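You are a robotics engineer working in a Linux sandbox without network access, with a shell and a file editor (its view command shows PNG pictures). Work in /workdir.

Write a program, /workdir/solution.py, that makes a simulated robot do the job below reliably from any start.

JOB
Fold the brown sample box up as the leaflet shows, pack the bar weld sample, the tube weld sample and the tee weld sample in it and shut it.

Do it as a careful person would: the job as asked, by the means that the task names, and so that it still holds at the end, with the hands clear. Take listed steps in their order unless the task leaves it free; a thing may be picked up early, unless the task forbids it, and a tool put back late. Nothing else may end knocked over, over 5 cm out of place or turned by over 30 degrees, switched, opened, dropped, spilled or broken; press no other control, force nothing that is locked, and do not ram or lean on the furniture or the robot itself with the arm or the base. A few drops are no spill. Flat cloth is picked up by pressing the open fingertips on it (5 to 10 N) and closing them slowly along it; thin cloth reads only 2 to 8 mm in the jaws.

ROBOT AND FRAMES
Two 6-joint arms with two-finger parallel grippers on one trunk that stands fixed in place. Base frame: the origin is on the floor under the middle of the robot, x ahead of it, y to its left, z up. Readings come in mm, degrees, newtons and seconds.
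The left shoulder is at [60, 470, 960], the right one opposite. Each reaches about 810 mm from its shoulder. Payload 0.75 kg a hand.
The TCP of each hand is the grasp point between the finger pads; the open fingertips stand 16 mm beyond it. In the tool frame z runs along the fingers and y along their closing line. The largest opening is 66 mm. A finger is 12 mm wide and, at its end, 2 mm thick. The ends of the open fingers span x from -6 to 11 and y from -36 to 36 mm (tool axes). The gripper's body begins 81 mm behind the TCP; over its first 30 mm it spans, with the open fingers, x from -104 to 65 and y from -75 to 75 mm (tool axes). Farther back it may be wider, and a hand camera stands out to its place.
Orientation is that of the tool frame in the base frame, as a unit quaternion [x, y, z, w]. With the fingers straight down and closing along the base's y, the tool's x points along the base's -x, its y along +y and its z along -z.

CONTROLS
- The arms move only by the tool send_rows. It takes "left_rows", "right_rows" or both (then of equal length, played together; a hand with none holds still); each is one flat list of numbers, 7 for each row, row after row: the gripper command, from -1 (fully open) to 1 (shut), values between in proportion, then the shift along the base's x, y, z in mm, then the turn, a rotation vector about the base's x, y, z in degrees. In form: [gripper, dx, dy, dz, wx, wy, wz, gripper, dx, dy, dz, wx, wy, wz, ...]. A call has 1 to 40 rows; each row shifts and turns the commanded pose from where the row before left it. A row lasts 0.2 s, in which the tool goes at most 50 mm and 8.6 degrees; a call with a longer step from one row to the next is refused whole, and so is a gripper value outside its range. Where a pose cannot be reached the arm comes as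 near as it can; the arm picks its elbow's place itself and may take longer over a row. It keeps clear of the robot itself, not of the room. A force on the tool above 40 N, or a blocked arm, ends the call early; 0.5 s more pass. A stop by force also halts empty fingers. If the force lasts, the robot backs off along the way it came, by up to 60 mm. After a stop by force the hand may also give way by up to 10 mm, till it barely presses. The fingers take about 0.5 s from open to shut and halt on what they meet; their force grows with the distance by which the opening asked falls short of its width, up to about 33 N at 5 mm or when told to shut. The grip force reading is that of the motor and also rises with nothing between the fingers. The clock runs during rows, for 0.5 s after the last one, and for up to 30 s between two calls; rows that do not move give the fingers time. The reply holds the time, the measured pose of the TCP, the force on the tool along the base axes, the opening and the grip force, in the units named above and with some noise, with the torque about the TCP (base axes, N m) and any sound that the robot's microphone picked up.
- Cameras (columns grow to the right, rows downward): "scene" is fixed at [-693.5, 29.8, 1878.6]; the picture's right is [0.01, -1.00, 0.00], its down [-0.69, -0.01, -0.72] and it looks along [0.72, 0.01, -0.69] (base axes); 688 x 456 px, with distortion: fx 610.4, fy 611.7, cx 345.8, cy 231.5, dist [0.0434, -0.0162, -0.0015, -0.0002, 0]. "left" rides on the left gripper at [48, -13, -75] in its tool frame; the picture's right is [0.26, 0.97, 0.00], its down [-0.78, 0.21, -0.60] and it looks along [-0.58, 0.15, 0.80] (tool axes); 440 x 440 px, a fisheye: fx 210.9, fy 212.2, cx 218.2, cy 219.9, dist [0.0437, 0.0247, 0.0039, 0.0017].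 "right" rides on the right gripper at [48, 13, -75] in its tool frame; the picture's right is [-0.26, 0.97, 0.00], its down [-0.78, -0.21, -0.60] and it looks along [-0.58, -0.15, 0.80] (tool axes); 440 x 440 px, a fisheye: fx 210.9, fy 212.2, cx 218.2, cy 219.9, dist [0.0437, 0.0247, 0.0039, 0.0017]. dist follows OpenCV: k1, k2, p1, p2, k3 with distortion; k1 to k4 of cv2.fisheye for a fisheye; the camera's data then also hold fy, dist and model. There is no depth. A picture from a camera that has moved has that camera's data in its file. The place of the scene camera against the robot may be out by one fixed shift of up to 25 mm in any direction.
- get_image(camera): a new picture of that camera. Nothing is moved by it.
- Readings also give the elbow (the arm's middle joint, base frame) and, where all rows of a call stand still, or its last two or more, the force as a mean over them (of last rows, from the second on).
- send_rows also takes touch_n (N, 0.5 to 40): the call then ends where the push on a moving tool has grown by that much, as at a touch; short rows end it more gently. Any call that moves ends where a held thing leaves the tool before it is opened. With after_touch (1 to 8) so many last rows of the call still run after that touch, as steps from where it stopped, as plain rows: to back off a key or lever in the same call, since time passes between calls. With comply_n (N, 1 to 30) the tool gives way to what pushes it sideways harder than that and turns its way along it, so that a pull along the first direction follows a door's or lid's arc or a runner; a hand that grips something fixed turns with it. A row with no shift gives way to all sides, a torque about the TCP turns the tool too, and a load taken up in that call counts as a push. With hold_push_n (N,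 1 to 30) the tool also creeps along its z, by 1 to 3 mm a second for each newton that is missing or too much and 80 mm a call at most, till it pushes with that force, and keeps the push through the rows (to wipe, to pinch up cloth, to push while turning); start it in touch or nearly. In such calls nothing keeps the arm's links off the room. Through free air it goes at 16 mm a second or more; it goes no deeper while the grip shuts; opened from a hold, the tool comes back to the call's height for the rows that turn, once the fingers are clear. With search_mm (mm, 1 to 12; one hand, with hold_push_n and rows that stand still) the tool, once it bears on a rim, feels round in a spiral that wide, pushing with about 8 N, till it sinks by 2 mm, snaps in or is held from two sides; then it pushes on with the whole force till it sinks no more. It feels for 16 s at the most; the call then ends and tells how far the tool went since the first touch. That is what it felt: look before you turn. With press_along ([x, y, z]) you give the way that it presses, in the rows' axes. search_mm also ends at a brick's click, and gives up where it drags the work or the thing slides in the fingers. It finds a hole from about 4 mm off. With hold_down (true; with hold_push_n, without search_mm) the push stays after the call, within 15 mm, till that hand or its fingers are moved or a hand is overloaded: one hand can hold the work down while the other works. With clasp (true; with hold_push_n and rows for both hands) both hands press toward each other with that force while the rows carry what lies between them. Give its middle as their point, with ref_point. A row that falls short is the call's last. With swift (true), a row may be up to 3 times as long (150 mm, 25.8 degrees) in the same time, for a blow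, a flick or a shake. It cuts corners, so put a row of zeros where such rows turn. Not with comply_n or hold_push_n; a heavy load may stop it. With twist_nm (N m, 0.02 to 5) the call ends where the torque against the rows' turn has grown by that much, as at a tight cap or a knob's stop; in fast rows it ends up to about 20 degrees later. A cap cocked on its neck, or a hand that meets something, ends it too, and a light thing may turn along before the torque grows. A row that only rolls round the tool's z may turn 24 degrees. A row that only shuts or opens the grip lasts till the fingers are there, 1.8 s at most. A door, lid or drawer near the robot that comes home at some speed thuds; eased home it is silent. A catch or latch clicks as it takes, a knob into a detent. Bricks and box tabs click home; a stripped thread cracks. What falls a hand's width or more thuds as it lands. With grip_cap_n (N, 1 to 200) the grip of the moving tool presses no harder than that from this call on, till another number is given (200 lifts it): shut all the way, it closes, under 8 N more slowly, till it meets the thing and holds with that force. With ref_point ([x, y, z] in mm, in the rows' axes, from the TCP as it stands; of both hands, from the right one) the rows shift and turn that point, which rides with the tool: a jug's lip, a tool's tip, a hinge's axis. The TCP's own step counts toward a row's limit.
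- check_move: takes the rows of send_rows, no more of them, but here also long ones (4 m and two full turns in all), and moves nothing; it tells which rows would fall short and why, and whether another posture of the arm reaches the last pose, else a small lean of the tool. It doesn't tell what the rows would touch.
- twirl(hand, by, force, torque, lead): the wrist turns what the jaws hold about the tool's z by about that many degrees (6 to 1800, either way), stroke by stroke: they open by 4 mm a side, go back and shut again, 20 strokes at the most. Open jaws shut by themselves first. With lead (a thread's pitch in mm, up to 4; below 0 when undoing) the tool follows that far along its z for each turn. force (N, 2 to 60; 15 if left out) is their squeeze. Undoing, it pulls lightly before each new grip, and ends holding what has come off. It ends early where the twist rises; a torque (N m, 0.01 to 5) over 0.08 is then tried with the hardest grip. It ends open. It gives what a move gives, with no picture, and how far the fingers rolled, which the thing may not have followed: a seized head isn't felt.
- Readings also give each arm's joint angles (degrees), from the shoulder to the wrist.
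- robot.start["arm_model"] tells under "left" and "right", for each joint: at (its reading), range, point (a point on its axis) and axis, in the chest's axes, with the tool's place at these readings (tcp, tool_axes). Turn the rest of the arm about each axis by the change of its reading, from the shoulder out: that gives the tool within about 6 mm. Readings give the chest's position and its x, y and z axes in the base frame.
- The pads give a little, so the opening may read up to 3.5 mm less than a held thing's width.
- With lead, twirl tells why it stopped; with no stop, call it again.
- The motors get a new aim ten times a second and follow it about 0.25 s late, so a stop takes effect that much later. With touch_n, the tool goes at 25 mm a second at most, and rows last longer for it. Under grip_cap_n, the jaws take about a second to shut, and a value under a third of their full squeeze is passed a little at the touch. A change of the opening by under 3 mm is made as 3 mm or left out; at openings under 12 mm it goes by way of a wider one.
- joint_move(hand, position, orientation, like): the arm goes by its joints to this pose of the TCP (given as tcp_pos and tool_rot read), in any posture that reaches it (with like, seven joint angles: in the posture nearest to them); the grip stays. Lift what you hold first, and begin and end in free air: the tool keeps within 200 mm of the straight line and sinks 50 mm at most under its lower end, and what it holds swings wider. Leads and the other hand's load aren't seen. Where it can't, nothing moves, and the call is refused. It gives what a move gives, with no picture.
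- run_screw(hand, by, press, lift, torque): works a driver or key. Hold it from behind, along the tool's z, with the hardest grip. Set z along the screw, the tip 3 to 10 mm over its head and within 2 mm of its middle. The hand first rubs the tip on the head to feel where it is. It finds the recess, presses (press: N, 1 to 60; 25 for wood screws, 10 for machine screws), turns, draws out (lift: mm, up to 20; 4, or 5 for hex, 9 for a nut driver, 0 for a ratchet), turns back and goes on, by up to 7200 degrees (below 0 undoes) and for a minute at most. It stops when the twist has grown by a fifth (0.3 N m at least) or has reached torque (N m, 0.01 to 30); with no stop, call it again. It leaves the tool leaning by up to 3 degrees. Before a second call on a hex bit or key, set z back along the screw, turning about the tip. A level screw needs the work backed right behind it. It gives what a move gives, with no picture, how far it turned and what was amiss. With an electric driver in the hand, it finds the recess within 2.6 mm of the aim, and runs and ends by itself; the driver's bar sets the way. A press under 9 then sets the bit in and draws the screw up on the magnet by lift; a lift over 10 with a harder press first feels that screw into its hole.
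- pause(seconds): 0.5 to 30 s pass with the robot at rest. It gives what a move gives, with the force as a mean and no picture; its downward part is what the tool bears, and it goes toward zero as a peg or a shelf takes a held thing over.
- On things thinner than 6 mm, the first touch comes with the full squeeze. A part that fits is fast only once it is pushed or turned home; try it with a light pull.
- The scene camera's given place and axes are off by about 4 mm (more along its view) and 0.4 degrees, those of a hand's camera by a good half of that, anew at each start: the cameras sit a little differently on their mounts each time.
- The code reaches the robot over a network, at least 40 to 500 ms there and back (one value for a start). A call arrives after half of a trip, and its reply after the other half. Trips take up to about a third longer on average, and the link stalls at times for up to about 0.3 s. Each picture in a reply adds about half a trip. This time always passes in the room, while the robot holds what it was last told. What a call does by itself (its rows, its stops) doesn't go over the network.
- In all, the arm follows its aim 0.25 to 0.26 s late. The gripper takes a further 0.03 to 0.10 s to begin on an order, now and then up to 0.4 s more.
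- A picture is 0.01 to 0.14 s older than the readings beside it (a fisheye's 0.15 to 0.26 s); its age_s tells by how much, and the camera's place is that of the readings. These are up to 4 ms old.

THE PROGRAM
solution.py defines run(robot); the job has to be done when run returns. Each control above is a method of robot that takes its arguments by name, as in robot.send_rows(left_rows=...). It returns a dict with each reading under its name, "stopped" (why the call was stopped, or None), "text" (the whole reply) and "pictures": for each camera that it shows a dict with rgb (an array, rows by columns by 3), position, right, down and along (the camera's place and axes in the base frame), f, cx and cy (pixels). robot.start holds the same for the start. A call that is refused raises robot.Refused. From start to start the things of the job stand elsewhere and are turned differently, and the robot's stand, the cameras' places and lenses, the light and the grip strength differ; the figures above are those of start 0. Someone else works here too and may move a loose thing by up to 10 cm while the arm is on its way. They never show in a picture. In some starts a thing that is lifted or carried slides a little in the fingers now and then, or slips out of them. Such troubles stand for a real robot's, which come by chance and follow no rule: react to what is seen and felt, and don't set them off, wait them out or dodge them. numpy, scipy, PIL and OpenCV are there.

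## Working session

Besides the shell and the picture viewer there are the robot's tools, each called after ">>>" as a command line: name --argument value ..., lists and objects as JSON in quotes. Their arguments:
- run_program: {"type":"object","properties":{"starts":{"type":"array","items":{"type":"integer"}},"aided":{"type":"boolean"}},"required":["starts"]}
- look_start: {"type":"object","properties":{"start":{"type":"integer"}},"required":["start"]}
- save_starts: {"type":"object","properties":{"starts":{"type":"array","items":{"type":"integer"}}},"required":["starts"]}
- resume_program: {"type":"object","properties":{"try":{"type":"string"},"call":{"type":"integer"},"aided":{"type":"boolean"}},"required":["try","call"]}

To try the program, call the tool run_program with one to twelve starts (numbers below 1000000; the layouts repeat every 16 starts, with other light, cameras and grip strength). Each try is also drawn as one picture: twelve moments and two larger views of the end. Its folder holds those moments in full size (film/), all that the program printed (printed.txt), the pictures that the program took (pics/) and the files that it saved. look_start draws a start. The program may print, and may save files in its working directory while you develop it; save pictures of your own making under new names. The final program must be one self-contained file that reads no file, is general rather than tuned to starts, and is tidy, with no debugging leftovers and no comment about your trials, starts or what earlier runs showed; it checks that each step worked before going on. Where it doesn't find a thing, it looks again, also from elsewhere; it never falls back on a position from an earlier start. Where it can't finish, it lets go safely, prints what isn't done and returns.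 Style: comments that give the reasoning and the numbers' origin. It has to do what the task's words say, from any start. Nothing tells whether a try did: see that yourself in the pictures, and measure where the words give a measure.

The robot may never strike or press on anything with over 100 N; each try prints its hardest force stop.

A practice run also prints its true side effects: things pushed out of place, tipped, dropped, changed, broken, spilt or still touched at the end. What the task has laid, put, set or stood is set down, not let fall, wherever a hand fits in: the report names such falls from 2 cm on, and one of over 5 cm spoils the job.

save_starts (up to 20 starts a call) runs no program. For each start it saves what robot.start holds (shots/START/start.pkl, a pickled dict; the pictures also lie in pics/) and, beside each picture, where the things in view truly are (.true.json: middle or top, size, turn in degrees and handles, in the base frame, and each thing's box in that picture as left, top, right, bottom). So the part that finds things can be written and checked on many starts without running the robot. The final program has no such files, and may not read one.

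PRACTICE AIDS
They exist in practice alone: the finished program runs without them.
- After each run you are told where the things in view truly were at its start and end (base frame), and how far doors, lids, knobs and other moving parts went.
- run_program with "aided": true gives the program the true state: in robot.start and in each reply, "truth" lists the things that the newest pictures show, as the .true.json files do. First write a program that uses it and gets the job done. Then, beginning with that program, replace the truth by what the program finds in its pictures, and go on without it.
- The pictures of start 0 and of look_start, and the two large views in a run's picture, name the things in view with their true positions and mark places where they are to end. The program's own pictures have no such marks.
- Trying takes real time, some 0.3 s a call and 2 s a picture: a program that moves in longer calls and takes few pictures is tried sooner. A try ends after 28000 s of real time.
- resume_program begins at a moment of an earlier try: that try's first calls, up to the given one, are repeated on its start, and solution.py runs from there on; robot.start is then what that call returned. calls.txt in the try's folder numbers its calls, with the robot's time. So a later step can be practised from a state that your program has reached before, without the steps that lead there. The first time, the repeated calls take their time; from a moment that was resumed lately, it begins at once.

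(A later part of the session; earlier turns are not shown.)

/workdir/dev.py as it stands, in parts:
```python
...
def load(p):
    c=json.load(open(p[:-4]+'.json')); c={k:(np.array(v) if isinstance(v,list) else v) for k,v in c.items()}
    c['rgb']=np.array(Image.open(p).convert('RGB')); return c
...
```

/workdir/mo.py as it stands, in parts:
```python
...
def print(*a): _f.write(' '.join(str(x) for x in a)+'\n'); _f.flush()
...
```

```bash
cd /workdir && ./o 059_start1 trace | awk '/Shut#1/{p=1} p' | grep -v "travel\|view_of" | cut -c1-150 | sed -n 15,100p | sed 's/ bar=[^ ]*//; s/ tub=[^ ]*//; s/ tee=[^ ]*//; s/stopped in.*limit/STOP/'; grep -n "def shut" -A32 ops.py old/ops.py 2>/dev/null | cut -c1-220 | head -50
```

```text
#   look 639 @356,82,-23 e2,-0,-0 bw=37(+17) lid=52(-10) flap=20(+45)
# [639] 1268s Shut#2
#  hands [('l', '-45,82,0', 1), ('r', '55,-82,0', 1)] 20
641 come:1199 r e-0,-4,-4 F-1,-7,6 g0.0 
642 trim:336 r e0,1,-1 F1,-6,1 g0.0 
643 act:1685 r e0,-3,-1 F-2,-7,27 g0.0 fw=91 bw=50
645 come:1199 l e-1,-1,1 F1,-0,4 g66.1 lbe=87
646 trim:336 l e-0,-0,-0 F-2,1,2 g66.1 
647 act:1690 l e8,34,22 F10,-9,-0 g66.1 STOP at 40 N (t lid=59 @=360,71,-18
# ! 647 To shut the lid: STOP at 40 N (the readings are from after the stop); the com
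648 withdraw:1956 l e1,-1,1 F10,-9,-1 g66.1 
649 withdraw:1957 l e4,-1,11 F0,0,-5 g66.1 fw=89
650 withdraw:1956 r e13,10,23 F2,-0,-6 g17.9 lid=54
651 withdraw:1957 r e13,17,38 F0,5,-6 g17.9 
652 regain_command:243 
#   look 654 @360,71,-18 e2,15,-1 bw=39(+14) lid=46(-11) flap=20(+45)
# [654] 1300s Shut#3
#  hands [('l', '-45,82,0', 1), ('r', '55,-82,0', 1)] 22
656 come:1199 r e14,13,37 F-3,-8,4 g0.0 
657 trim:336 r e8,10,17 F2,1,4 g0.0 
658 trim:336 r e2,0,4 F1,1,2 g0.0 
659 act:1685 r e-0,-8,-2 F-0,-3,18 g0.0 
661 come:1199 l e1,-1,1 F2,-0,3 g66.1 
662 act:1690 l e8,23,24 F9,-10,2 g66.1 STOP at 40 N (t lid=61 @=363,64,-16
# ! 662 To shut the lid: STOP at 40 N (the readings are from after the stop); the com
663 withdraw:1956 l e1,-1,2 F-1,4,-2 g66.1 
664 withdraw:1957 l e3,-3,9 F-13,15,-4 g66.1 
665 withdraw:1956 r e12,6,21 F-0,-2,-4 g17.9 lid=54
666 withdraw:1957 r e18,17,33 F2,4,-6 g17.9 
667 regain_command:243 
#   look 669 @363,64,-16 e3,-0,0 bw=39(+11) lid=54(+1) flap=20(+45)
# [669] 1325s Shut#4
#   move l 366,63,-16 > 366,108,-16
672 confirm:2026 pic106 
# ! 672 To shut the lid: the box is not where it was seen; looking again.
673 withdraw:1956 l e0,1,-1 F-0,2,-1 g44.0 
674 withdraw:1957 l e1,1,-3 F-0,-0,-5 g44.0 
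#   look 676 @373,65,-21 e2,-1,0 bw=44(-4) lid=53(+4) flap=26(+38)
# [676] 1348s Shut#5
#  hands [('l', '-45,82,0', 1), ('r', '55,-82,0', 1)] 4
678 come:1199 r e27,29,71 F-3,-10,4 g0.0 
679 trim:336 r e13,23,40 F1,0,2 g0.0 
680 trim:336 r e3,-0,11 F1,1,4 g0.0 
681 act:1685 r e-4,-25,-19 F1,1,5 g0.0 
683 come:1199 l e0,-0,-0 F1,-1,4 g66.1 
684 act:1690 l e12,20,17 F-14,19,18 g66.1 lbe=93 lw=85 lid=60 @=379,43,-12
685 act:1691 r e6,4,12 F3,8,-6 g0.0 wt=90 iw=89 lbe=103 @=381,44,-8
687 act:1693 l e0,-0,3 F10,-10,-1 g61.0 ls=91 lbe=90 bw=88 lw=89 lid=82 flap=-56 @=380,49,-9
688 act:1694 l e-3,4,-5 F7,-7,4 g64.4 lid=95 flap=-76 @=379,52,-10
689 act:1695
690 act:1696 l e-0,1,-1 F-0,-0,-6 g64.1 lid=78 rw=89 flap=-27 @=381,55,-11
691 act:1697 
#   look 693 @381,55,-11 e3,-14,0 bw=88(-22) lid=78(+18) flap=-27(+92)
# [693] 1402s Shut#6
#   move l 381,40,-11 > 366,100,-18
695 confirm:2026 pic109 
#  confirm @381,55,-11 e4,-12,1 bw=86(-20) lid=78(+18) flap=-27(+92)
696 come:1199 l e3,-7,24 F-11,9,34 g24.6 bw=89 lid=92 flap=-58 @=384,53,-11
697 trim:336 l e4,-8,23 F-0,-0,0 g26.3 STOP at 51 N (th bw=87 lid=95 flap=-66 @=386,51
# ! 697 To shut the lid: STOP at 51 N (the readings are from after the stop); the comm
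698 withdraw:1956 l e-0,-1,-0 F-12,9,19 g43.1 @=393,48,-11
699 withdraw:1957 l e3,-0,-11 F1,-0,-4 g44.2 lid=91 flap=-27
700 regain_command:243 
#   unexplained 703 (55,)
#   unexplained 703 (150,)
#   unexplained 705 (55,)
#   unexplained 705 (150,)
#   look 707 @393,48,-11 e3,-10,-0 bw=87(-13) lid=91(+12) flap=-27(+92)
# ! 707 The box is folded, packed and shut.
# end 708 1444s cpu56 ls=91 lfe=90 fw=89 wt=90 iw=89 lbe=90 bw=87 rs=90 rfe=90 lw=88 rbe=90 lid=91 rw=88 flap=-27
== 059_start10
1 regain_command:243 @=433,253,26
2 survey:2044 l e-1,0,-3 F-1,0,-5 g66.1 lea=696,388,873,-37
3 regain_command:243 
4 survey:2044 r e2,-2,-4 F-0,-1,-4 g66.1 
7 overviews:2037 pic0 
9 overviews:2037 pic1 
11 overviews:2037 pic2 
13 overviews:2037 pic3 
16 overviews:2037 pic4 
18 overviews:2037 pic5 
20 overviews:2037 pic6 
22 overviews:2037 pic7 
41 overviews:2037 pic16 
# survey 41 @433,253,26 e-2,1,0 rs=-0(-0) h739.8 0.1,-0.0,-0.1,-0.2,0.8,0.3 0.4,-0.3,0.8,-1.3,-0.2,-1.0 ['549,23,53,67,28', '614,69,144,69,29', '454,-
# [41] 76s rs#1
ops.py:240:def shut(b,h,x=0):
ops.py-241-    B,R=b.box(); t=b.T['back wall']['now']; c=Cut(h,B(x,81.5,0),R@Y,[(-140,90,-25),(0,175,10),(125,52,25)])
ops.py-242-    def at(a,l,g=66,off=1.5,F=(0,0),s=125): return c.at(*lidpt(min(a,90),max(0,a-90),s,off),l,g,-1,F=F)
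ops.py-243-    p,Rt,g,_=at(t,-25,off=14); h.fly(p-Rt[:,2]*70,Rt,66,height=980); h.play([(p,Rt)],15,tag=None); h.fix()
ops.py-244-    lean=lambda a:np.interp(a,[35,90,130,160],[-25,10,35,25])
ops.py-245-    for a0,a1 in ((t,90),(90,115),(115,135),(135,152)): h.play([at(a,lean(a)) for a in np.linspace(a0,a1,9)[1:]],tag=f'lid {a1}')
ops.py-246-    b.pic(h.h); h.play([at(156,25,38)],n=4,tag='guide'); h.play([at(162,25,33),at(168,25,30)],3,tag='enter'); b.pic(h.h)
ops.py-247-    h.play([at(170,12,40),at(172,0,60)],4,tag='free'); h.play([at(180,-10,66,F=(0,-8))],3,still=3,tag='press'); h.play([at(180,-10,66,F=(0,-16))],n=2,still=5,tag='press'); b.pic(h.h); b.wait(5)
ops.py-248-    print('held',b.angles()); p,Rt=h.aimed(); h.play([(p+Z*80,Rt)],10,tag='up'); b.wait(10); b.pic('scene'); b.wait(20); b.pic(h.h)
ops.py:249:def shut(b,h,r,x=45):
ops.py-250-    B,R=b.box(); k=Cut(r,B(-55,-81.5,0),-R@Y,[(-30,50,-60),(25,60,-60)]); kat=lambda u,z,F=(0,0):k.at(u,z,-60,0,-1,None,F)
ops.py-251-    r.fly(*kat(14,64)[:3]); r.fix(1.5); r.firm=True; r.play([kat(14,51,(0,-15))],n=4,tag='hold'); r.firm=False
ops.py-252-    B,R=b.box(); t=b.T['back wall']['now']; c=Cut(h,B(x,81.5,0),R@Y,[(-140,90,-35),(0,175,0),(125,52,25)])
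ops.py-253-    def at(a,l,g=66,off=1.5,F=(0,0),s=125): return c.at(*lidpt(min(a,90),max(0,a-90),s,off+max(0,(152-s)*sin(90+l-a))),l,g,-1,F=F)
ops.py-254-    p,Rt,g,_=at(t,-35,off=12); h.fly(p-Rt[:,2]*70,Rt,66,height=980); h.play([(p,Rt)],15,tag=None); h.fix()
ops.py-255-    lean=lambda a:np.interp(a,[38,75,100,135],[-35,-15,0,25])
ops.py-256-    for a0,a1 in ((t,90),(90,115),(115,142)): h.play([at(a,lean(a)) for a in np.linspace(a0,a1,9)[1:]],tag=f'lid {a1}')
ops.py-257-    r.play([kat(14,56),kat(-30,75)],tag='off'); park(b,r); h.play([at(152,25)],5,tag='152')
ops.py-258-    b.pic(h.h); h.play([at(156,25,38)],n=4,tag='guide'); h.play([at(162,25,33),at(168,25,30)],3,tag='enter'); b.pic(h.h)
ops.py-259-    h.play([at(170,12,40),at(172,0,60)],4,tag='free'); h.play([at(180,-10,66,F=(0,-8))],3,still=3,tag='press'); h.play([at(180,-10,66,F=(0,-16))],n=2,still=5,tag='press'); b.pic(h.h); b.wait(5)
ops.py-260-    print('held',b.angles()); p,Rt=h.aimed(); h.play([(p+Z*80,Rt)],10,tag='up'); b.wait(10); b.pic('scene'); b.wait(20); b.pic(h.h)
```

```bash
cd /workdir && ls runs | grep -E "^04[5-7]|^055" ; for d in runs/047*; do ls $d; cat $d/printed.txt | cut -c1-200 | tail -30; done
```

```text
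045_start1
046_start1
047_start1
055_start2
calls.txt
film
film.png
hist.pkl
out.txt
pics
printed.txt
solution.py
```

```bash
cd /workdir && cat runs/047_start1/out.txt | cut -c1-230 | tail -32; ./o 055_start2 trace | awk '/Shut#1/{p=1} /Shut#2/{p=0} p' | grep -v "travel\|view_of" | cut -c1-150 | sed 's/ bar=[^ ]*//; s/ tub=[^ ]*//; s/ tee=[^ ]*//' | tail -14
```

```text
610 r hold err [-0.7 -1.3 -0.7] 1d F [ -6 -10  25] gap 0.0 | 385,197,0 fw=91 rfe=91
615 l lid 90 err [-0.1  0.6  0.8] 0d F [-9  6 -2] gap 66.1 | 385,197,0 wt=85 lbe=89 rbe=89 lid=6
616 l lid 115 err [1.  3.8 2.5] 1d F [-9  9 -1] gap 66.1 | 385,197,0 lbe=90 lid=22
617 l lid 142 err [1.4 1.2 1.5] 1d F [-11  14   1] gap 66.1 | 385,197,0 lid=51 rlw=86
618 r off err [ 4.1  1.3 -1.9] 0d F [ 7 10 -7] gap 0.0 | 385,197,0 fw=89 wt=84 rfe=90 rbe=90
620 l 152 err [0.8 2.  1.8] 1d F [-11  13   1] gap 66.1 | 385,197,0 bw=90 lid=61 rlw=87
621 PIC left 385,197,0 
622 l guide err [ 0.3 -2.4  3.2] 1d F [ 14 -16  -2] gap 38.1 | 386,197,0 lid=66 lf=92
623 l enter err [ 0.7 -2.5  1.1] 1d F [-11  12   3] gap 31.1 | 385,197,0 lid=78 lf=96
624 PIC left 385,197,0 
625 l free err [2.8 1.4 1.9] 1d F [ 10 -11  -3] gap 60.2 | 385,198,0 lid=81
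626 l press err [-0.5  3.6 -4.8] 1d F [ 9 -9  0] gap 65.8 | 385,198,0 lid=92 rlw=88 lf=88
627 l press err [-0.4  4.3 -4.8] 1d F [ 4 -4  4] gap 65.5 | 385,198,0 lid=93
628 PIC left 385,198,0 
held 385,198,0 ls=90 rs=90 lf=87
630 l up err [2.6 2.6 0.6] 1d F [ 0  0 -6] gap 66.1 | 384,199,0 bw=87 rbe=89 lid=92
632 PIC scene 384,199,0 
634 PIC left 384,199,0 lbe=89
636 PIC scene 384,199,0 
515 trim:331 r e1,2,2 F1,2,2 g0.0 
516 act:1600 r e0,-0,-0 F-5,-9,24 g0.0 fw=91
518 come:1155 l e-0,0,2 F2,1,5 g65.8 
519 trim:331 l e-0,-1,-0 F-0,-1,4 g65.8
520 act:1604 l e1,3,-4 F-6,13,1 g66.0 lw=87 lid=53
521 act:1605 r e3,3,-1 F3,9,-6 g0.0 lbe=90 fw=89
523 act:1607 l e-1,0,-3 F7,-10,-3 g60.3 lid=83 flap=95 rw=88
524 act:1608 l e-4,6,-5 F5,-5,8 g66.0 lid=92 flap=92
525 act:1609 
526 act:1610 l e1,1,-4 F0,-1,-5 g66.0 lid=66
527 act:1611 
#   unexplained 529 (55,)
#   unexplained 529 (150,)
#   look 531 @349,108,-9 e-3,0,1 bw=50(-2) lfe=90(-8) lid=54(+2) iw=95(+15) rfe=90(-7)
```

```bash
cd /workdir && cat src/2_arm.py
```

```text
# -------------------------------------------------------------------- arms

OPEN = 66
PAD_GIVE = 1.5   # by which a moderate grip reads less than the thing's width
FULL_GRIP = 200  # as grip_cap_n, this lifts the cap

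# Where the fingertips are to be, their opening, and the force they are to exert.
Pose = namedtuple("Pose", "tip tool gap push", defaults=(OPEN, NO_FORCE))

# The joints are springs with friction.  Fitted to commands and readings, in
# degrees: the lag from friction, its growth and the sag per N m of the arm's
# own weight, and the give per N m of a push.
LAG = vec(0.28, 0, 0.15, 0.22, 0.05, 0.3)
LAG_PER_NM = vec(0, 0.09, 0.06, 0, 0.1, 0)
SAG_PER_NM = vec(0, 0.14, 0.17, 0, 0.06, 0)
GIVE_PER_NM = vec(0.72, 0.24, 0.26, 1.15, 1.04, 2.9)


def own_weight(tool, axes, places):
    """Torque in N m that the links (about 0.8 kg each) put on each joint."""
    shoulder, _, elbow, wrist = places[:4]
    links = ((2, shoulder + 0.68 * (elbow - shoulder), 0.8), (3, (elbow + wrist) / 2, 0.85),
             (6, wrist + tool @ vec(-10, 0, 100), 0.8))
    torque = np.zeros(6)
    for carriers, centre, mass in links:
        lever = np.cross(axes[:carriers], centre - places[:carriers])
        torque[:carriers] -= lever[:, 2] * 9.81e-3 * mass
    return torque


class Link:
    """The robot's calls, with the latest readings and a count of clicks heard."""

    def __init__(self, robot):
        self.robot, self.readings, self.clicks = robot, robot.start, 0

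    def move(self, name, **arguments):
        try:
            self.readings = getattr(self.robot, name)(**arguments)
        except self.robot.Refused as refusal:
            raise Setback(f"{name} was refused: {refusal}") from None
        for line in self.readings["text"].splitlines():
            if line.startswith("heard"):
                self.clicks += line.count("click")
        return self.readings

    def wait(self, seconds):
        self.move("pause", seconds=seconds)


class Arm:
    """One arm, moved in true coordinates.

    The force readings are mostly friction, so pushes are not felt for: each
    joint is told to go as far past its aim as the push will bend it back.
    """

    def __init__(self, link, side):
        self.link, self.side = link, side
        self.offsets = np.zeros(6)  # true less read joint angles; the tracker sets them
        self.lead = np.zeros(6)     # the way each joint last moved, -1 to 1
        self.bias = np.zeros(6)     # what trim() has added to the commands
        self.rise = 0               # mm by which the bench feels higher than it looks
        self.gap, self.push, self.cap = OPEN, NO_FORCE, FULL_GRIP
        self.lose_command()

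    def reading(self):
        tool = Rotation.from_quat(self.link.readings[self.side + "_tool_rot"]).as_matrix()
        return vec(*self.link.readings[self.side + "_tcp_pos"]), tool

    def joints(self):
        tcp, tool = self.reading()
        return inverse(self.side, tcp + tool @ TIP, tool) + self.offsets

    def opening(self):
        return self.link.readings[self.side + "_finger_gap"]

    def force(self):
        return norm(vec(*self.link.readings[self.side + "_wrist_force"]))

    def aimed(self):
        return Pose(*forward(self.side, self.aim)[:2], self.gap, self.push)

    def error(self):
        return forward(self.side, self.joints())[0] - self.aimed().tip

    def lose_command(self):
        """Rows add up from the commanded pose, which is now only roughly known."""
        self.command, self.aim, self.adrift = self.reading(), self.joints(), True
        self.push = NO_FORCE

    def regain_command(self):
        """A joint move, to be made in free air, sets the commanded pose outright."""
        if self.adrift:
            tcp, tool = self.reading()
            self.link.move("joint_move", hand=self.side, position=tcp.tolist(),
                           orientation=Rotation.from_matrix(tool).as_quat().tolist(),
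                           like=list(self.link.readings[self.side + "_joint angles"]))
            self.command, self.aim, self.adrift = (tcp, tool), self.joints(), False

    def order(self, q, firm=False):
        """The opening and TCP pose to command so that the joints truly come to q."""
        tip, tool, axes, places = forward(self.side, q)
        weight = own_weight(tool, axes, places)
        bend = np.cross(axes, tip - places) @ self.push / 1000 * GIVE_PER_NM
        # Friction opposes the last motion, or the push when that is meant to be firm.
        self.lead = np.clip(10 * bend if firm else self.lead + 10 * (q - self.aim), -1, 1)
        self.aim = q
        told = (q - self.offsets + self.bias + bend - SAG_PER_NM * weight
                + self.lead * (LAG + LAG_PER_NM * abs(weight)))
        tip, tool = forward(self.side, told)[:2]
        return self.gap, tip - tool @ TIP, tool

    def trace(self, poses, pace=25, least=1, firm=False):
        """Orders along straight lines: pace mm and 6 degrees a row, least rows a pose."""
        orders = []
        for pose in poses:
            start = self.aimed()
            swing = rotation_vector(pose.tool @ start.tool.T)
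            gap = start.gap or self.opening()
            for t in steps(max(least, norm(pose.tip - start.tip) / pace, norm(swing) / 6)):
                q = inverse(self.side, start.tip + (pose.tip - start.tip) * t,
                            turn_by(swing * t) @ start.tool)
                if joint_margin(q) < -20 or abs(q - self.aim).max() > 60:
                    self.lose_command()
                    raise Setback(f"the {self.side} arm would fall short")
                self.gap = pose.gap and gap + (pose.gap - gap) * t
                self.push = start.push + (pose.push - start.push) * t
                orders.append(self.order(q, firm))
        return orders

    def sweep(self, path):
        """Orders that run evenly by the joints through a list of joint angles."""
        orders = []
        for goal in path:
            start = self.aim
            marks = [forward(self.side, start + (goal - start) * t) for t in np.linspace(0, 1, 7)]
            rows = 6 * max(max(norm(b[0] - a[0]) / 45, norm(rotation_vector(b[1] @ a[1].T)) / 7.8)
                           for a, b in zip(marks, marks[1:]))
            orders += [self.order(start + (goal - start) * t) for t in steps(rows)]
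        return orders

    def rows(self, orders):
        """Rows for as many orders as fit in a call, and the order behind each row."""
        (tcp, tool), rows, owners = self.command, [], []
        for index, (gap, next_tcp, next_tool) in enumerate(orders):
            shift, swing = next_tcp - tcp, rotation_vector(next_tool @ tool.T)
            count = len(steps(max(norm(shift) / 49, norm(swing) / 8.5)))
            if len(owners) + count > 40:
                break
            rows += [1 - 2 * np.clip(gap / OPEN, 0, 1), *shift / count, *swing / count] * count
            owners += [index] * count
            tcp, tool = next_tcp, next_tool
        return [float(value) for value in rows], owners

    def send(self, orders, rest=0, cap=None):
        """Play orders, then stand still for rest rows; cap limits the squeeze."""
        orders = orders + orders[-1:] * rest
        options = {} if cap in (None, self.cap) else {"grip_cap_n": cap}
        self.cap = cap or self.cap
        restarts = 0
        while orders:
            rows, owners = self.rows(orders)
            reply = self.link.move("send_rows", **{self.side + "_rows": rows}, **options)
            options, stopped = {}, reply["stopped"]
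            if stopped and "left the tool" in stopped and restarts < 3:
                # Card that rolls or slides between the jaws counts as lost; go on.
                row = re.search(r"row (\d+)", stopped)
                orders = orders[owners[min(int(row[1]), len(owners)) - 1] if row else owners[-1]:]
                self.command, self.adrift, restarts = self.reading(), True, restarts + 1
            elif stopped or "out of reach" in reply["text"]:
                self.lose_command()
                raise Setback(stopped or f"the {self.side} arm fell short")
            else:
                self.command, orders = orders[owners[-1]][1:], orders[owners[-1] + 1:]

    def play(self, *poses, pace=25, least=1, firm=False, rest=0, cap=None):
        self.send(self.trace(poses, pace, least, firm), rest, cap)

    def trim(self, tolerance=1.5):
        """In free air, take out what the readings show to be left of the error."""
        for _ in range(2):
            if norm(self.error()) < tolerance:
                break
            # A joint that fell short is told to go further; one that overshot only has to turn back.
            error = self.aim - self.joints()
            self.bias = self.bias + 0.8 * error * (error * self.lead > 0)
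            self.lead = np.clip(self.lead + 8 * error, -1, 1)
            self.send([self.order(self.aim)], rest=1)
```

```bash
cd /workdir && head -4 runs/047_start1/out.txt | cut -c1-400; grep -n "lf=\|lw=" runs/04[56]_start1/out.txt | cut -c1-200 | tail -22; python3 -c "
import pickle
h=pickle.load(open('runs/047_start1/hist.pkl','rb')); print(type(h),len(h)); x=h[-1] if isinstance(h,list) else list(h.items())[-1]; print(str(x)[:600])"; tail -25 runs/047_start1/calls.txt | cut -c1-160
```

```text
610 r hold err [-0.7 -1.3 -0.7] 1d F [ -6 -10  25] gap 0.0 | 385,197,0 fw=91 rfe=91
615 l lid 90 err [-0.1  0.6  0.8] 0d F [-9  6 -2] gap 66.1 | 385,197,0 wt=85 lbe=89 rbe=89 lid=6
616 l lid 115 err [1.  3.8 2.5] 1d F [-9  9 -1] gap 66.1 | 385,197,0 lbe=90 lid=22
617 l lid 142 err [1.4 1.2 1.5] 1d F [-11  14   1] gap 66.1 | 385,197,0 lid=51 rlw=86
runs/046_start1/out.txt:9:611 l lid 90 err [-3.2  1.8  1.7] 1d F [-7  8  1] gap 66.1 | 378,96,-1 lbe=87 bw=56 rbe=87 lid=2 lf=89
runs/046_start1/out.txt:10:612 l lid 115 err [-2.1  1.8  0.3] 1d F [-7 11  1] gap 66.1 | 374,26,-2 lbe=86 bw=50 rbe=86 lf=93
runs/046_start1/out.txt:14:616 l guide err [-4.9 -3.7 -1.6] 1d F [ 10 -12  -4] gap 38.6 | 362,-100,-4 bw=30 lid=-2 lf=85
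runs/046_start1/out.txt:15:617 l enter err [-3.2  1.1 -0.3] 1d F [-9 12  4] gap 30.5 | 362,-112,-5 bw=21 lid=-1 lf=96
runs/046_start1/out.txt:17:619 l free err [-4.5 -3.4 -1.5] 1d F [  9 -10  -3] gap 59.9 | 362,-116,-5 bw=27 lid=-3 lf=85
<class 'dict'> 627
(636, b'\x80\x04\x95?)\x00\x00\x00\x00\x00\x00\x8c\x02mo\x94\x8c\x03Bot\x94\x93\x94)\x81\x94}\x94(\x8c\x04last\x94}\x94(\x8c\x07stopped\x94N\x8c\x04text\x94X\x1f\x03\x00\x00time: 1118.2\nleft_tcp_pos: [362.0, 441.9, 1016.3]\nleft_tool_rot: [0.011, 1.0, 0.015, -0.006]\nleft_wrist_force: [8.9, -2.3, 1.0]\nleft_torque: [-0.12, -0.13, 0.14]\nleft_finger_gap: 66.1\nleft_finger_force: 0.1\nleft_joint angles: [6.4, -9.3, 0.0, 108.8, -1.7, 81.4, 5.4]\nleft_elbow: [70.1, 469.1, 1266.0]\nright_tcp_pos: [354.2, -439.0, 1015.2]\nright_tool_rot: [0.032, 0.999, 0.018, -0.016]\nright_wrist_force: [0.6, 0.0, 
612 1049.2 s send_rows
613 1050.2 s send_rows
614 1051.2 s send_rows
615 1053.6 s send_rows
616 1055.8 s send_rows
617 1058.0 s send_rows
618 1059.4 s send_rows
619 1063.6 s send_rows
620 1065.2 s send_rows
621 1065.3 s get_image
622 1066.8 s send_rows
623 1069.8 s send_rows
624 1069.9 s get_image
625 1071.8 s send_rows
626 1074.0 s send_rows
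627 1076.0 s send_rows
628 1076.1 s get_image
629 1081.8 s pause
630 1084.0 s send_rows
631 1094.5 s pause
632 1094.6 s get_image
633 1115.3 s pause
634 1115.4 s get_image
635 1118.2 s send_rows
636 1118.3 s get_image
```

```bash
cd /workdir && python3 - <<'E'
import pickle,sys
h=pickle.load(open('runs/047_start1/hist.pkl','rb'))
for n in [605,610,615,616,617,620,622,623,625,626,627,629,630,631,633,636]:
    k=max(x for x in h if x<=n); b=pickle.loads(h[k]); T=b.T
    print(n,k,{''.join(w[0] for w in a.split()):round(t['now'],1) for a,t in T.items() if 'now' in t and any(s in a for s in('lid','wall','side'))}, [l for l in b.last['text'].split('\n') if l.startswith('heard')])
E
```

```text
605 605 {'ls': 88.8, 'fw': 89.4, 'wt': 84.2, 'iw': 94.9, 'bw': 37.5, 'rs': 88.9, 'llw': 89.1, 'l': -0.8, 'rlw': 84.1, 'lf': 79.9} []
610 610 {'ls': 89.0, 'fw': 90.7, 'wt': 84.3, 'iw': 94.9, 'bw': 37.5, 'rs': 89.0, 'llw': 89.1, 'l': -0.8, 'rlw': 84.1, 'lf': 79.9} []
615 615 {'ls': 89.0, 'fw': 90.6, 'wt': 84.6, 'iw': 94.9, 'bw': 37.5, 'rs': 89.0, 'llw': 89.1, 'l': 5.5, 'rlw': 84.1, 'lf': 79.9} []
616 616 {'ls': 89.0, 'fw': 90.6, 'wt': 84.7, 'iw': 94.9, 'bw': 37.5, 'rs': 89.0, 'llw': 89.1, 'l': 22.5, 'rlw': 84.1, 'lf': 79.9} []
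617 617 {'ls': 89.0, 'fw': 90.6, 'wt': 84.7, 'iw': 94.9, 'bw': 37.5, 'rs': 89.0, 'llw': 89.1, 'l': 50.8, 'rlw': 86.5, 'lf': 79.9} []
620 620 {'ls': 89.0, 'fw': 89.4, 'wt': 84.0, 'iw': 95.1, 'bw': 90.5, 'rs': 89.0, 'llw': 89.1, 'l': 60.6, 'rlw': 86.9, 'lf': 79.9} []
622 622 {'ls': 89.0, 'fw': 89.4, 'wt': 84.0, 'iw': 95.1, 'bw': 89.9, 'rs': 89.0, 'llw': 89.1, 'l': 65.6, 'rlw': 87.0, 'lf': 92.4} []
623 623 {'ls': 89.0, 'fw': 89.4, 'wt': 84.0, 'iw': 95.1, 'bw': 89.5, 'rs': 89.0, 'llw': 89.1, 'l': 78.5, 'rlw': 87.3, 'lf': 96.5} []
625 625 {'ls': 89.0, 'fw': 89.4, 'wt': 84.0, 'iw': 95.1, 'bw': 90.5, 'rs': 89.0, 'llw': 89.1, 'l': 80.9, 'rlw': 87.4, 'lf': 96.0} []
626 626 {'ls': 89.4, 'fw': 89.4, 'wt': 84.0, 'iw': 95.1, 'bw': 90.2, 'rs': 89.4, 'llw': 89.1, 'l': 92.3, 'rlw': 87.8, 'lf': 88.0} []
627 627 {'ls': 89.4, 'fw': 89.4, 'wt': 84.0, 'iw': 95.1, 'bw': 89.9, 'rs': 89.4, 'llw': 89.1, 'l': 92.6, 'rlw': 87.8, 'lf': 87.7} []
629 629 {'ls': 89.5, 'fw': 89.4, 'wt': 84.0, 'iw': 95.1, 'bw': 89.6, 'rs': 89.5, 'llw': 89.0, 'l': 92.9, 'rlw': 87.8, 'lf': 87.2} []
630 630 {'ls': 89.5, 'fw': 89.4, 'wt': 84.0, 'iw': 95.1, 'bw': 87.3, 'rs': 89.5, 'llw': 89.0, 'l': 92.3, 'rlw': 87.7, 'lf': 87.3} []
631 631 {'ls': 89.5, 'fw': 89.4, 'wt': 84.0, 'iw': 95.1, 'bw': 87.3, 'rs': 89.5, 'llw': 89.0, 'l': 92.3, 'rlw': 87.7, 'lf': 87.3} []
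633 633 {'ls': 89.5, 'fw': 89.4, 'wt': 84.0, 'iw': 95.1, 'bw': 87.3, 'rs': 89.5, 'llw': 89.0, 'l': 92.3, 'rlw': 87.7, 'lf': 87.3} []
636 636 {'ls': 89.5, 'fw': 89.4, 'wt': 84.0, 'iw': 95.1, 'bw': 87.3, 'rs': 89.5, 'llw': 89.0, 'l': 92.3, 'rlw': 87.7, 'lf': 87.3} []
```

```bash
cd /workdir && cat src/6_planner.py | sed -n 1,110p
```

```text
# ---------------------------------------------------------------- planning

COMFORT = 30   # mm of margin worth moving the box for: a step shoves it by about that much
SPARE = 5      # mm that a hand may be short of its margin while it only carries the box
HAND_GAP = 8   # between the hands' balls; at this the robot lets them work side by side


def placed(points, places, height):
    """Points of the box frame in the base frame, for each of some places (x, y, yaw)."""
    origins = np.c_[places[:, :2], np.full(len(places), height)]
    return points @ turn(Z, -places[:, 2]) + origins[:, None]


def moved(pose, origin, axes):
    return Pose(origin + axes @ pose.tip, axes @ pose.tool, pose.gap, axes @ pose.push)


def lifted(pose, shift):
    return pose._replace(tip=pose.tip + shift, push=NO_FORCE)


class Way:
    """One hand's part in a step: a frame on the box, and key poses of its motion in that frame.

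    flip is -1 for the hand turned by half about its fingers.  cloud holds
    points that the card will sweep.
    """

    def __init__(self, side, flip, keys, origin=np.zeros(3), heading=0, cloud=np.zeros((0, 3))):
        self.side, self.flip, self.keys = side, vec(flip, flip, 1), keys
        self.origin, self.axes = origin, turn(Z, heading)
        keys = [self.in_box(key) for key in keys]
        self.tips, self.tools = np.array([k.tip for k in keys]), np.array([k.tool for k in keys])
        self.balls = np.concatenate([hand_balls(k.tip, k.tool, k.gap) for k in keys] + [cloud])
        self.radii = np.r_[np.tile(HAND_RADII, len(keys)), np.zeros(len(cloud))]

    def in_box(self, pose):
        return moved(pose._replace(tool=pose.tool * self.flip), self.origin, self.axes)

    def margin(self, bench, places):
        """For each place of the box, the mm to spare against joint limits and obstacles."""
        height = bench.tracker.height()
        q = inverse(self.side, placed(self.tips, places, height), turn(Z, places[:, 2:]) @ self.tools)
        margin = joint_margin(q).min(1)
        margin[(abs(np.diff(q, axis=1)) > 150).any((1, 2))] = -99  # a joint would have to unwind
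        near = margin > -20
        room = bench.room(placed(self.balls, places[near], height), self.radii)
        backed = bench.support(placed(self.origin[None], places[near], height))[:, 0] - 15
        margin[near] = np.minimum(margin[near], np.minimum(room, backed))
        return margin

    def gap_to(self, other):
        return (norm(self.balls[:, None] - other.balls) - self.radii[:, None] - other.radii).min()


class Berth:
    """The room that a hand needs for some poses on the bench, which the box must leave free."""

    def __init__(self, side, poses, cloud):
        self.side, self.tree = side, cKDTree(cloud)
        self.balls = np.concatenate([hand_balls(pose.tip, pose.tool, pose.gap) for pose in poses])
        self.radii = np.tile(HAND_RADII, len(poses))

    def margin(self, bench, places):
        origins = placed(np.zeros((1, 3)), places, bench.tracker.height())
        in_box = (self.balls - origins) @ turn(Z, places[:, 2])
        return (self.tree.query(in_box, distance_upper_bound=150)[0] - self.radii).min(1).clip(max=99) - 5


def ways(*frame, **more):
    return [Way(side, flip, *frame, **more) for side in SIDES for flip in (1, -1)]


# A need lists the options for a step; an option has one way for each hand that takes part.

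def alone(choices):
    return [(way,) for way in choices]


def together(firsts, seconds):
    return [(a, b) for a in firsts for b in seconds if a.side != b.side and a.gap_to(b) > HAND_GAP]


def ease(need, bench, places):
    """The margin of each option (rows) at each place (columns)."""
    margins = {way: way.margin(bench, places) for way in set(itertools.chain(*need))}
    return np.array([np.min([margins[way] for way in option], 0) for option in need])


class Planner:
    """Finds where the box should lie for the coming steps, and how to slide it there.

    Places form a grid round the present one.  With each grip the box can be
    taken through one connected region of it; regrips lead from region to region.
    """

    PITCH = vec(15, 15, 7.5)
    METRIC, REGRIP = vec(1, 1, 2.5), 150  # a degree, and a new grip, in mm of travel
    NEIGHBOURS = np.ones((3, 3, 3))
    FOOTING = np.array([(x, y, 0) for x in (-75, 75) for y in (-70, 100)], float)  # round its centre of mass

    def __init__(self, bench, grips, can_turn):
        self.bench, here, height = bench, bench.tracker.place(), bench.tracker.height()
        low = np.r_[np.minimum((PLATFORM_EDGE, -350) - here[:2], 0), -175 * can_turn] / self.PITCH
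        high = np.r_[np.maximum((620, 550) - here[:2], 0), 175 * can_turn] / self.PITCH
        ticks = [np.arange(int(a), int(b) + 1) for a, b in zip(low, high)]
        self.places = here + self.PITCH * np.stack(np.meshgrid(*ticks, indexing="ij"), -1)
        self.home = tuple(-int(a) for a in low)
```

```bash
cd /workdir && cat src/8_job.py
```

```text
# ------------------------------------------------------------------ the job

DOWN = tool_axes(-Z, Y)
OTHER = dict(zip(SIDES, SIDES[::-1]))
HIGH = 1060          # fingertips at this height pass over the leaflet's stand
LOOK_DISTANCE = 320  # from here a hand's camera takes in the whole blank


def overhead(side, x, y, lean=0, spin=0):
    """A pose high over the bench, given for the left hand and mirrored for the right."""
    tip = vec(x, y if side == "left" else -y, HIGH)
    out = unit((tip - SHOULDER[side]) * (1, 1, 0))
    return Pose(tip, turn(np.cross(out, Z), lean) @ DOWN @ turn(Z, spin))


# Between them these views, from both hands, cover the bench as far as the arms reach.
SURVEY = ((330, 80, 0), (450, 120, 20), (440, 330, 25), (330, 400, 0))


class Job:
    """Runs the steps in their order, and does the looking and travelling for them."""

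    def __init__(self, robot):
        self.link, self.tracker, self.bench = Link(robot), Tracker(), None
        self.arms = {side: Arm(self.link, side) for side in SIDES}
        self.mounts = {}
        for side, arm in self.arms.items():
            (tcp, tool), (eye, axes) = arm.reading(), camera_pose(robot.start["pictures"][side])
            self.mounts[side] = (eye - tcp) @ tool - TIP, tool.T @ axes
        self.busy = "left"  # the hand that last worked at the box
        self.caution = 0    # mm of margin asked for on top, after a move has fallen short
        self.alarms = 0     # close views that did not fit, since an action last went through
        self.searches = 0
        self.viewpoints = {side: [] for side in SIDES}  # joint angles of the latest looks
        self.stages = [  # within a stage the order is free
            [Fold(self, f"{side} side") for side in SIDES],
            [TurnEar(self, side, end) for end in ("back", "front") for side in SIDES],
            # The inner wall must stand about upright for the jaws to span it and the front wall.
            # Only in the middle do the fingers pass between the ears.
            [Fold(self, "inner wall", goal=79, peak=145, width=46.5, spots=[0])],
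            [RaiseFront(self)], [Latch(self)],
            # The wings must stand steep enough to pass inside the sides.  The flap is left
            # to spring outward, for its rubbing on the inner wall is what keeps the lid shut.
            [*(Fold(self, f"{side} wing", goal=78, peak=141) for side in SIDES), Fold(self, "flap", goal=52, peak=114)],
            [BendBack(self)], [Pack(self)], [Shut(self)]]
        self.steps = list(itertools.chain(*self.stages))  # those still to do

    # Moving

    def hand_room(self, arm, tips, tools):
        """Clearance of a hand, in each of some poses, from everything known."""
        balls, other = hand_balls(tips, tools, OPEN), self.arms[OTHER[arm.side]].aimed()
        apart = norm(balls[:, :, None] - hand_balls(other.tip, other.tool, other.gap)) - HAND_RADII
        room = (apart.min(2) - HAND_RADII).min(1) - HAND_GAP
        if self.bench:
            above = (balls[..., 2] - HAND_RADII).min(1) - self.tracker.height()
            room = np.min([room, above, self.bench.room(balls, HAND_RADII),
                           cloud_room(balls, HAND_RADII, self.tracker.shape().cloud())], 0)
        return room

    def travel(self, arm, pose, rest=0, lowest=0):
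        """Go to a pose by the joints: directly if that is clear, else over the top."""
        arm.regain_command()
        arm.bias, arm.push = np.zeros(6), NO_FORCE

        def raised(end, height):
            tip = np.maximum(end.tip, (-np.inf, -np.inf, self.tracker.height() + height))
            return nearest_joints(arm.side, tip, end.tool)

        def clearance(route):
            marks = [forward(arm.side, a + (b - a) * t) for a, b in zip([arm.aim] + route, route)
                     for t in steps(abs(b - a).max() / 6)]
            tips, tools = (np.array([mark[k] for mark in marks]) for k in (0, 1))
            sag = tips[:, 2].min() - self.tracker.height() - lowest
            return min(self.hand_room(arm, tips, tools).min(), 20 if sag >= 0 else sag)

        goal = raised(pose, 0)
        routes = [[goal]] + [[raised(arm.aimed(), height), raised(pose, height), goal]
                             for height in (90, 140, 220, HIGH - BENCH_HEIGHT)]
        route = max(enumerate(routes), key=lambda item: clearance(item[1]) - 2 * item[0])[1]
        arm.gap, start = pose.gap, arm.aim
        try:
            arm.send(arm.sweep(route), rest, cap=FULL_GRIP)
        except Setback:
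            arm.send(arm.sweep([(arm.aim + start) / 2]))  # back the way it came, out of the tight spot
            raise

    def park(self, arm):
        pose = overhead(arm.side, 300, 520)
        if norm(arm.aimed().tip - pose.tip) > 10:
            self.travel(arm, pose)

    def make_room(self, *sides):
        self.busy = sides[0]
        if len(sides) == 1:
            self.park(self.arms[OTHER[sides[0]]])

    def withdraw(self):
        """Let go and back off from wherever the hands are, the one on top first."""
        for arm in sorted(self.arms.values(), key=lambda arm: -arm.aimed().tip[2]):
            pose = arm.aimed()
            if pose.tip[2] < self.tracker.height() + 200:
                arm.gap, arm.push = min(OPEN, arm.opening() + 18), NO_FORCE
                route = [nearest_joints(arm.side, backed(pose, 30).tip + up * Z, pose.tool) for up in (5, 80)]
                try:
                    arm.send([arm.order(arm.aim)], rest=2, cap=FULL_GRIP)
                    arm.send(arm.sweep(route))
                except Setback as setback:
                    print(f"While backing off: {setback}.")

    # Looking

    def picture(self, arm):
        picture = self.link.robot.get_image(camera=arm.side)["pictures"][arm.side]
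        return self.tracker.corrected(View(arm.side, picture, self.mounts[arm.side], arm.opening()))

    def adopt_offsets(self):
        for side, arm in self.arms.items():
            arm.offsets = self.tracker.mean[ERRORS[side]][:6].copy()

    def view_of(self, arm, unlike=()):
        """A picture that takes in most of the box from above, unlike those from some joint angles."""
        cloud, wobble, mount = self.tracker.shape().cloud(), self.tracker.wobble(), self.mounts[arm.side]
        doubt = (wobble ** 2).sum(1)
        out = unit((cloud.mean(0) - SHOULDER[arm.side]) * (1, 1, 0))
        tilt, bearing, spin, ahead, drawn = np.array([
            (*slant, spin, ahead, drawn) for spin in range(0, 360, 30) for ahead in (0, 60) for drawn in (0, 0.5)
            for slant in ((0, 0), (15, 0), (30, 0), (25, 70), (25, -70), (45, 0), (45, 35), (45, -35))], float).T
        focus = cloud.mean(0) + np.outer(drawn, doubt @ cloud / doubt.sum() - cloud.mean(0))
        tools = turn(Z, bearing) @ turn(np.cross(out, Z), tilt) @ DOWN @ turn(Z, spin)
        tips = focus - tools @ (LOOK_DISTANCE * Z + mount[0]) + tools[..., 0] * ahead[:, None]
        q = inverse(arm.side, tips, tools)
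        # A crease in doubt is measured only where its panel would move across the line of sight.
        seen = in_sight(cloud, tips, tools, mount, OPEN)
        telling = norm(np.cross(unit(cloud - (tips + tools @ mount[0])[:, None]), wobble))
        merit = 600 * seen.mean(1) + 300 * (seen * telling) @ np.sqrt(doubt) / (doubt.sum() + 20)
        if len(unlike):
            merit += norm((q[:, None] - np.array(unlike)) * (3, 3, 2, 1.5, 2, 0.7)).min(1) - tilt
        else:
            merit -= abs(q - arm.aim).max(1) / 2 + 4 * tilt
        merit += 50 * np.minimum(0, np.minimum(joint_margin(q) - 5, self.hand_room(arm, tips, tools) - 25))
        self.travel(arm, Pose(tips[merit.argmax()], tools[merit.argmax()]), rest=2)
        return self.picture(arm)

    def glance(self, arm, unlike, reaches):
        """Take a view and update the tracker from it; return it if that has worked."""
        try:
            view = self.view_of(arm, unlike)
        except Setback as setback:
            print(f"On the way to a viewpoint: {setback}.")
            return None
        if not any(self.tracker.observe(view, reach) for reach in reaches):
            return None
        self.adopt_offsets()
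        self.bench.spot_samples(view)
        return view

    def look(self, afresh=False):
        """Find the box again and measure its creases; look from elsewhere till that works."""
        self.tracker.may_have_moved()
        arm = self.arms[self.busy]
        tried = self.viewpoints[arm.side] = self.viewpoints[arm.side][-2:] * afresh
        for attempt in range(6):
            if attempt == 3:  # perhaps other creases have changed than were meant to
                self.tracker.outcomes = [{}]
                self.tracker.doubt([name for name, angle in self.tracker.angles().items() if angle > 10])
            view = self.glance(arm, tried, (55, 150))
            tried.append(arm.aim)
            if view:
                return view
            self.park(self.arms[OTHER[arm.side]])
        raise GiveUp("the box is not to be recognised")

    def confirm(self, arm):
        """From close by, put the box's place right; someone may even have moved it."""
        if not self.tracker.confirm(self.picture(arm)):
            self.alarms += 1
            if self.alarms <= 2:  # after two fresh looks at the box, it is the close view that misleads
                raise Setback("the box is not where it was seen")
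        self.adopt_offsets()

    def overviews(self, spin=0):
        for arm in self.arms.values():
            self.make_room(arm.side)
            for spot in SURVEY:
                self.travel(arm, overhead(arm.side, *spot, spin), rest=2)
                yield self.picture(arm)

    def survey(self):
        """Find the blank, calibrate both arms on it, and map the bench."""
        for arm in self.arms.values():
            arm.regain_command()
            pose = arm.aimed()
            arm.send(arm.sweep([nearest_joints(arm.side, np.maximum(pose.tip, (-np.inf, -np.inf, HIGH)), pose.tool)]))
        for _ in range(3):
            views, self.tracker = list(self.overviews()), Tracker()
            if self.tracker.find_blank(views):
                break
        else:
            raise GiveUp("the flat box was not found")
        self.adopt_offsets()
        self.bench = Bench(self.tracker, views)
        for arm in self.arms[self.busy], self.arms[OTHER[self.busy]]:
            self.make_room(arm.side)
            taken = [view.joints for view in views if view.side == arm.side]
            for _ in range(4):
                views.append(self.glance(arm, taken, (30,)) or self.look())
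                taken.append(arm.aim)
        self.bench = Bench(self.tracker, views)
        if len(self.bench.samples) < Pack.COUNT:
            self.search(Pack.COUNT)
        self.choose_first_side()

    def search(self, count):
        """Look the bench over till so many samples are known, the fingers each time hiding another part."""
        self.searches += 1
        for view in self.overviews(spin=(0, 60, -60)[self.searches % 3]):
            self.bench.spot_samples(view)
            if len(self.bench.samples) >= count:
                break

    def samples_in_tray(self):
        """The x, in the box frame, of each sample that shows in the tray."""
        self.make_room(self.busy)
        view, (x, y, yaw) = self.look(), self.tracker.place()
        grid = bench_grid(2, self.tracker.height() + CARD, 130, vec(x, y), vec(x, y))
        inside = (abs((grid - (x, y, 0)) @ turn(Z, yaw))[..., :2] < (FLOOR_X, FLOOR_Y)).all(-1)
        return [(blob.centre - (x, y)) @ (cos(yaw), sin(yaw)) for blob in grey_blobs(view, grid, inside)]

    # Running the steps

    def margins(self, need):
        return ease(need, self.bench, self.tracker.place()[None])[:, 0]

    def arrange(self, need, park=True):
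        """Slide the box, if need be, to where an option can be done; return that option's hands."""
        for _ in range(6):
            margins = self.margins(need)
            if margins.max() >= self.caution:
                # Options are listed by preference; an equally safe earlier one wins.
                option = need[np.minimum(margins, self.caution + 15).argmax()]
                if park:
                    self.make_room(*(way.side for way in option))
                return [Hand(self, way) for way in option]
            grips, can_turn = box_grips(self.tracker.angles())
            planner = Planner(self.bench, grips, can_turn)
            later = [other for step in self.steps if not step.done() for other in step.needs()]
            goal = planner.target([need] + later, self.caution + 3)
            if goal is None:
                raise OutOfReach()
            grip, path = planner.first_leg(goal)
            self.make_room(grip.side)
            (carry if can_turn else drag)(Hand(self, grip), path)
            self.look()
        raise Setback("the box does not go where it is moved")

    def attempt(self, step):
        """One try at a step, ending with a look at how it went."""
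        if step.tries == step.patience:
            raise GiveUp(f"it did not work in {step.tries} tries")
        step.tries += 1
        try:
            step.act()
            self.alarms = 0
            self.look()
        except OutOfReach:
            # Let the others of its stage go first, and make do with a little less margin.
            stage = next(stage for stage in self.stages if step in stage)
            left = sum(other in stage for other in self.steps)
            step.tries, self.caution = step.tries - 1, self.caution - 6 / left
            if self.caution < -16:
                raise GiveUp("the box cannot be brought within reach") from None
            self.steps.insert(left - 1, self.steps.pop(0))
        except Setback as setback:
            print(f"To {step.title}: {setback}; looking again.")
            self.caution = max(self.caution, 0) + 12 * ("short" in str(setback))
            self.withdraw()
            self.tracker.doubt(step.creases)
            self.look(afresh=True)

    def choose_first_side(self):
        """The flat blank can be slid but not turned, so begin with a side that is easy as it lies."""
        planner = Planner(self.bench, *box_grips(self.tracker.angles()))
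        places = planner.places[planner.hops < 99]
        self.steps[:2] = sorted(self.steps[:2], key=lambda side: -min(20, ease(side.bending, self.bench, places).max()))

    def run(self):
        try:
            self.survey()
            while self.steps:
                if self.steps[0].done():
                    self.steps.pop(0).close()
                    self.caution = 0
                else:
                    self.attempt(self.steps[0])
            print("The box is folded, packed and shut.")
        except (Setback, GiveUp) as trouble:
            print(f"Stopped: {trouble}. Not done: {'; '.join(step.title for step in self.steps)}.")
            self.withdraw()
        for arm in self.arms.values():
            try:
                self.park(arm)
            except Setback as setback:
                print(f"The {arm.side} hand is not parked: {setback}.")


def run(robot):
    Job(robot).run()
```

```bash
cd /workdir && for s in 6 10 15 11; do echo "== $s"; ./o 059_start$s trace | awk '/Pack#1/{p=1} /Shut#1/{p=0} p' | grep "fetch\|^# !\|^# \[\|move" | grep -v "^# \[" | cut -c1-125 | sed 's/To pack the three weld samples//' | awk '/fetch/{ if ($0 ~ /(bar|tub|tee)=/ || $0 ~ /g0\./) print; next} {print}' | head -16; done
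```

```text
== 6
#   move l 426,242,167 > 336,107,2
517 fetch:1811 r e-1,-1,-2 F7,4,4 g35.1 tee=419,-110,750,-43
518 fetch:1816 r e-2,-2,-5 F-1,1,-7 g35.1 tee=418,-110,815,-42
521 fetch:1821 r e-3,1,-4 F-0,-2,3 g35.1 tee=334,107,764,-86
535 fetch:1811 r e1,0,-0 F-7,-5,3 g19.5 tub=513,-66,750,80
536 fetch:1816 r e1,1,-4 F-0,-1,-7 g19.5 tub=513,-66,815,80
539 fetch:1821 r e-4,1,-3 F-12,-15,4 g19.5 tub=382,100,764,91
554 fetch:1811 r e7,1,11 F-0,-1,7 g0.0 bar=623,-60,748,-13
# ! 554 : the sample is not in the jaws; looking again.
576 fetch:1811 r e2,-1,-1 F-11,-10,8 g0.0 bar=627,-40,748,-5
# ! 576 : the sample is not in the jaws; looking again.
596 fetch:1811 r e2,-2,-1 F-13,-12,6 g0.0 bar=628,-13,748,0
# ! 596 : the sample is not in the jaws; looking again.
# ! 740 Stopped: it did not work in 14 tries. Not done: pack the three weld samples; shut the lid.
== 10
524 fetch:1811 l e-1,3,1 F19,-11,5 g3.4 tee=620,72,750,142
525 fetch:1816 l e1,3,-4 F0,-0,-8 g3.4 tee=619,72,813,142
528 fetch:1821 l e0,-2,1 F-3,2,2 g3.4 tee=418,305,766,82
539 fetch:1807 l e4,-1,1 F12,-11,4 g53.6 bw=27 lid=-2 flap=70 @=417,313,175 tee=417,308,753,85
542 fetch:1811 l e-3,-1,2 F9,-9,6 g19.4 tub=474,-45,752,-58
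543 fetch:1816 l e-2,-3,-2 F-1,1,-6 g19.4 tub=472,-43,816,-58
546 fetch:1821 l e1,-2,3 F-2,1,2 g19.4 tub=466,304,769,-97
#   move l 414,315,175 > 354,120,295
581 fetch:1810 r e11,8,15 F6,-16,6 g54.0 bar=551,26,748,-130
582 fetch:1811 r e7,7,14 F3,-10,5 g0.0 bar=562,17,748,-130
# ! 582 : the sample is not in the jaws; looking again.
601 fetch:1810 r e15,6,15 F5,-17,8 g54.0 bar=560,27,748,-130
602 fetch:1811 r e8,4,14 F2,-10,7 g0.0 bar=572,19,748,-126
# ! 602 : the sample is not in the jaws; looking again.
623 fetch:1810 r e13,5,11 F6,-16,5 g54.0 bar=565,15,748,-125
624 fetch:1811 r e8,5,14 F6,-17,6 g0.0 bar=583,1,748,-130
== 15
454 fetch:1811 l e-3,0,-2 F1,0,3 g0.0 
# ! 454 : the sample is not in the jaws; looking again.
#   move l 418,141,-9 > 373,81,-24
478 fetch:1811 r e3,0,-1 F6,13,5 g19.1 tub=500,-231,750,-89
479 fetch:1816 r e-0,-1,-6 F1,3,-6 g19.1 tub=498,-231,813,-89
482 fetch:1821 r e-1,-1,-3 F-0,4,2 g19.3 tub=362,85,766,66
495 fetch:1811 r e2,-1,-2 F-2,-3,5 g35.3 tee=561,-275,750,-66
496 fetch:1816 r e-1,-3,-6 F-1,-0,-7 g35.3 tee=558,-276,814,-66
499 fetch:1821 r e-2,-2,-5 F-1,-5,3 g35.3 tee=317,101,764,-112
514 fetch:1811 r e0,1,1 F-4,-3,4 g24.6 bar=365,-333,748,-6
515 fetch:1816 r e-0,-4,-3 F0,-1,-8 g24.6 bar=363,-337,812,-7
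518 fetch:1821 r e-3,-7,-10 F-2,-16,2 g24.6 bar=396,55,755,66
== 11
# ! 448 : the sample is not where it was seen; looking again.
#   move l 429,246,174 > 369,111,1
# ! 467 : the sample is not where it was seen; looking again.
479 fetch:1811 r e1,0,-0 F-15,-12,4 g24.7 bar=597,-94,748,4
480 fetch:1816 r e-1,-1,-7 F-1,-0,-9 g24.7 bar=594,-95,809,4
484 fetch:1821 r e-1,-2,-7 F-0,-0,2 g24.7 bar=368,109,757,92
497 fetch:1811 r e-1,2,-2 F13,8,4 g19.5 tub=421,-103,750,-60 tee=488,-147,750,-45
498 fetch:1816 r e-0,-1,-16 F-3,-2,-0 g0.0 stopped in row 3 (right hand): the held thing left the tool; the commanded pose  t
499 fetch:1816 r e4,2,10 F0,-1,-6 g0.0 
# ! 499 : the sample is not in the jaws; looking again.
510 fetch:1811 r e-0,-0,-1 F-0,1,4 g19.5 tub=418,-100,750,-66
511 fetch:1816 r e-1,-0,-3 F-2,-2,-6 g19.5 tub=416,-100,816,-66
514 fetch:1821 r e-1,-1,-3 F1,2,3 g19.5 tub=318,110,765,91
#   move l 369,107,0 > 324,92,-7
542 fetch:1811 r e1,1,-0 F-6,-10,4 g3.4 tee=491,-149,750,-34
543 fetch:1816 r e0,2,-2 F3,5,-8 g3.4 tee=490,-148,816,-34
```

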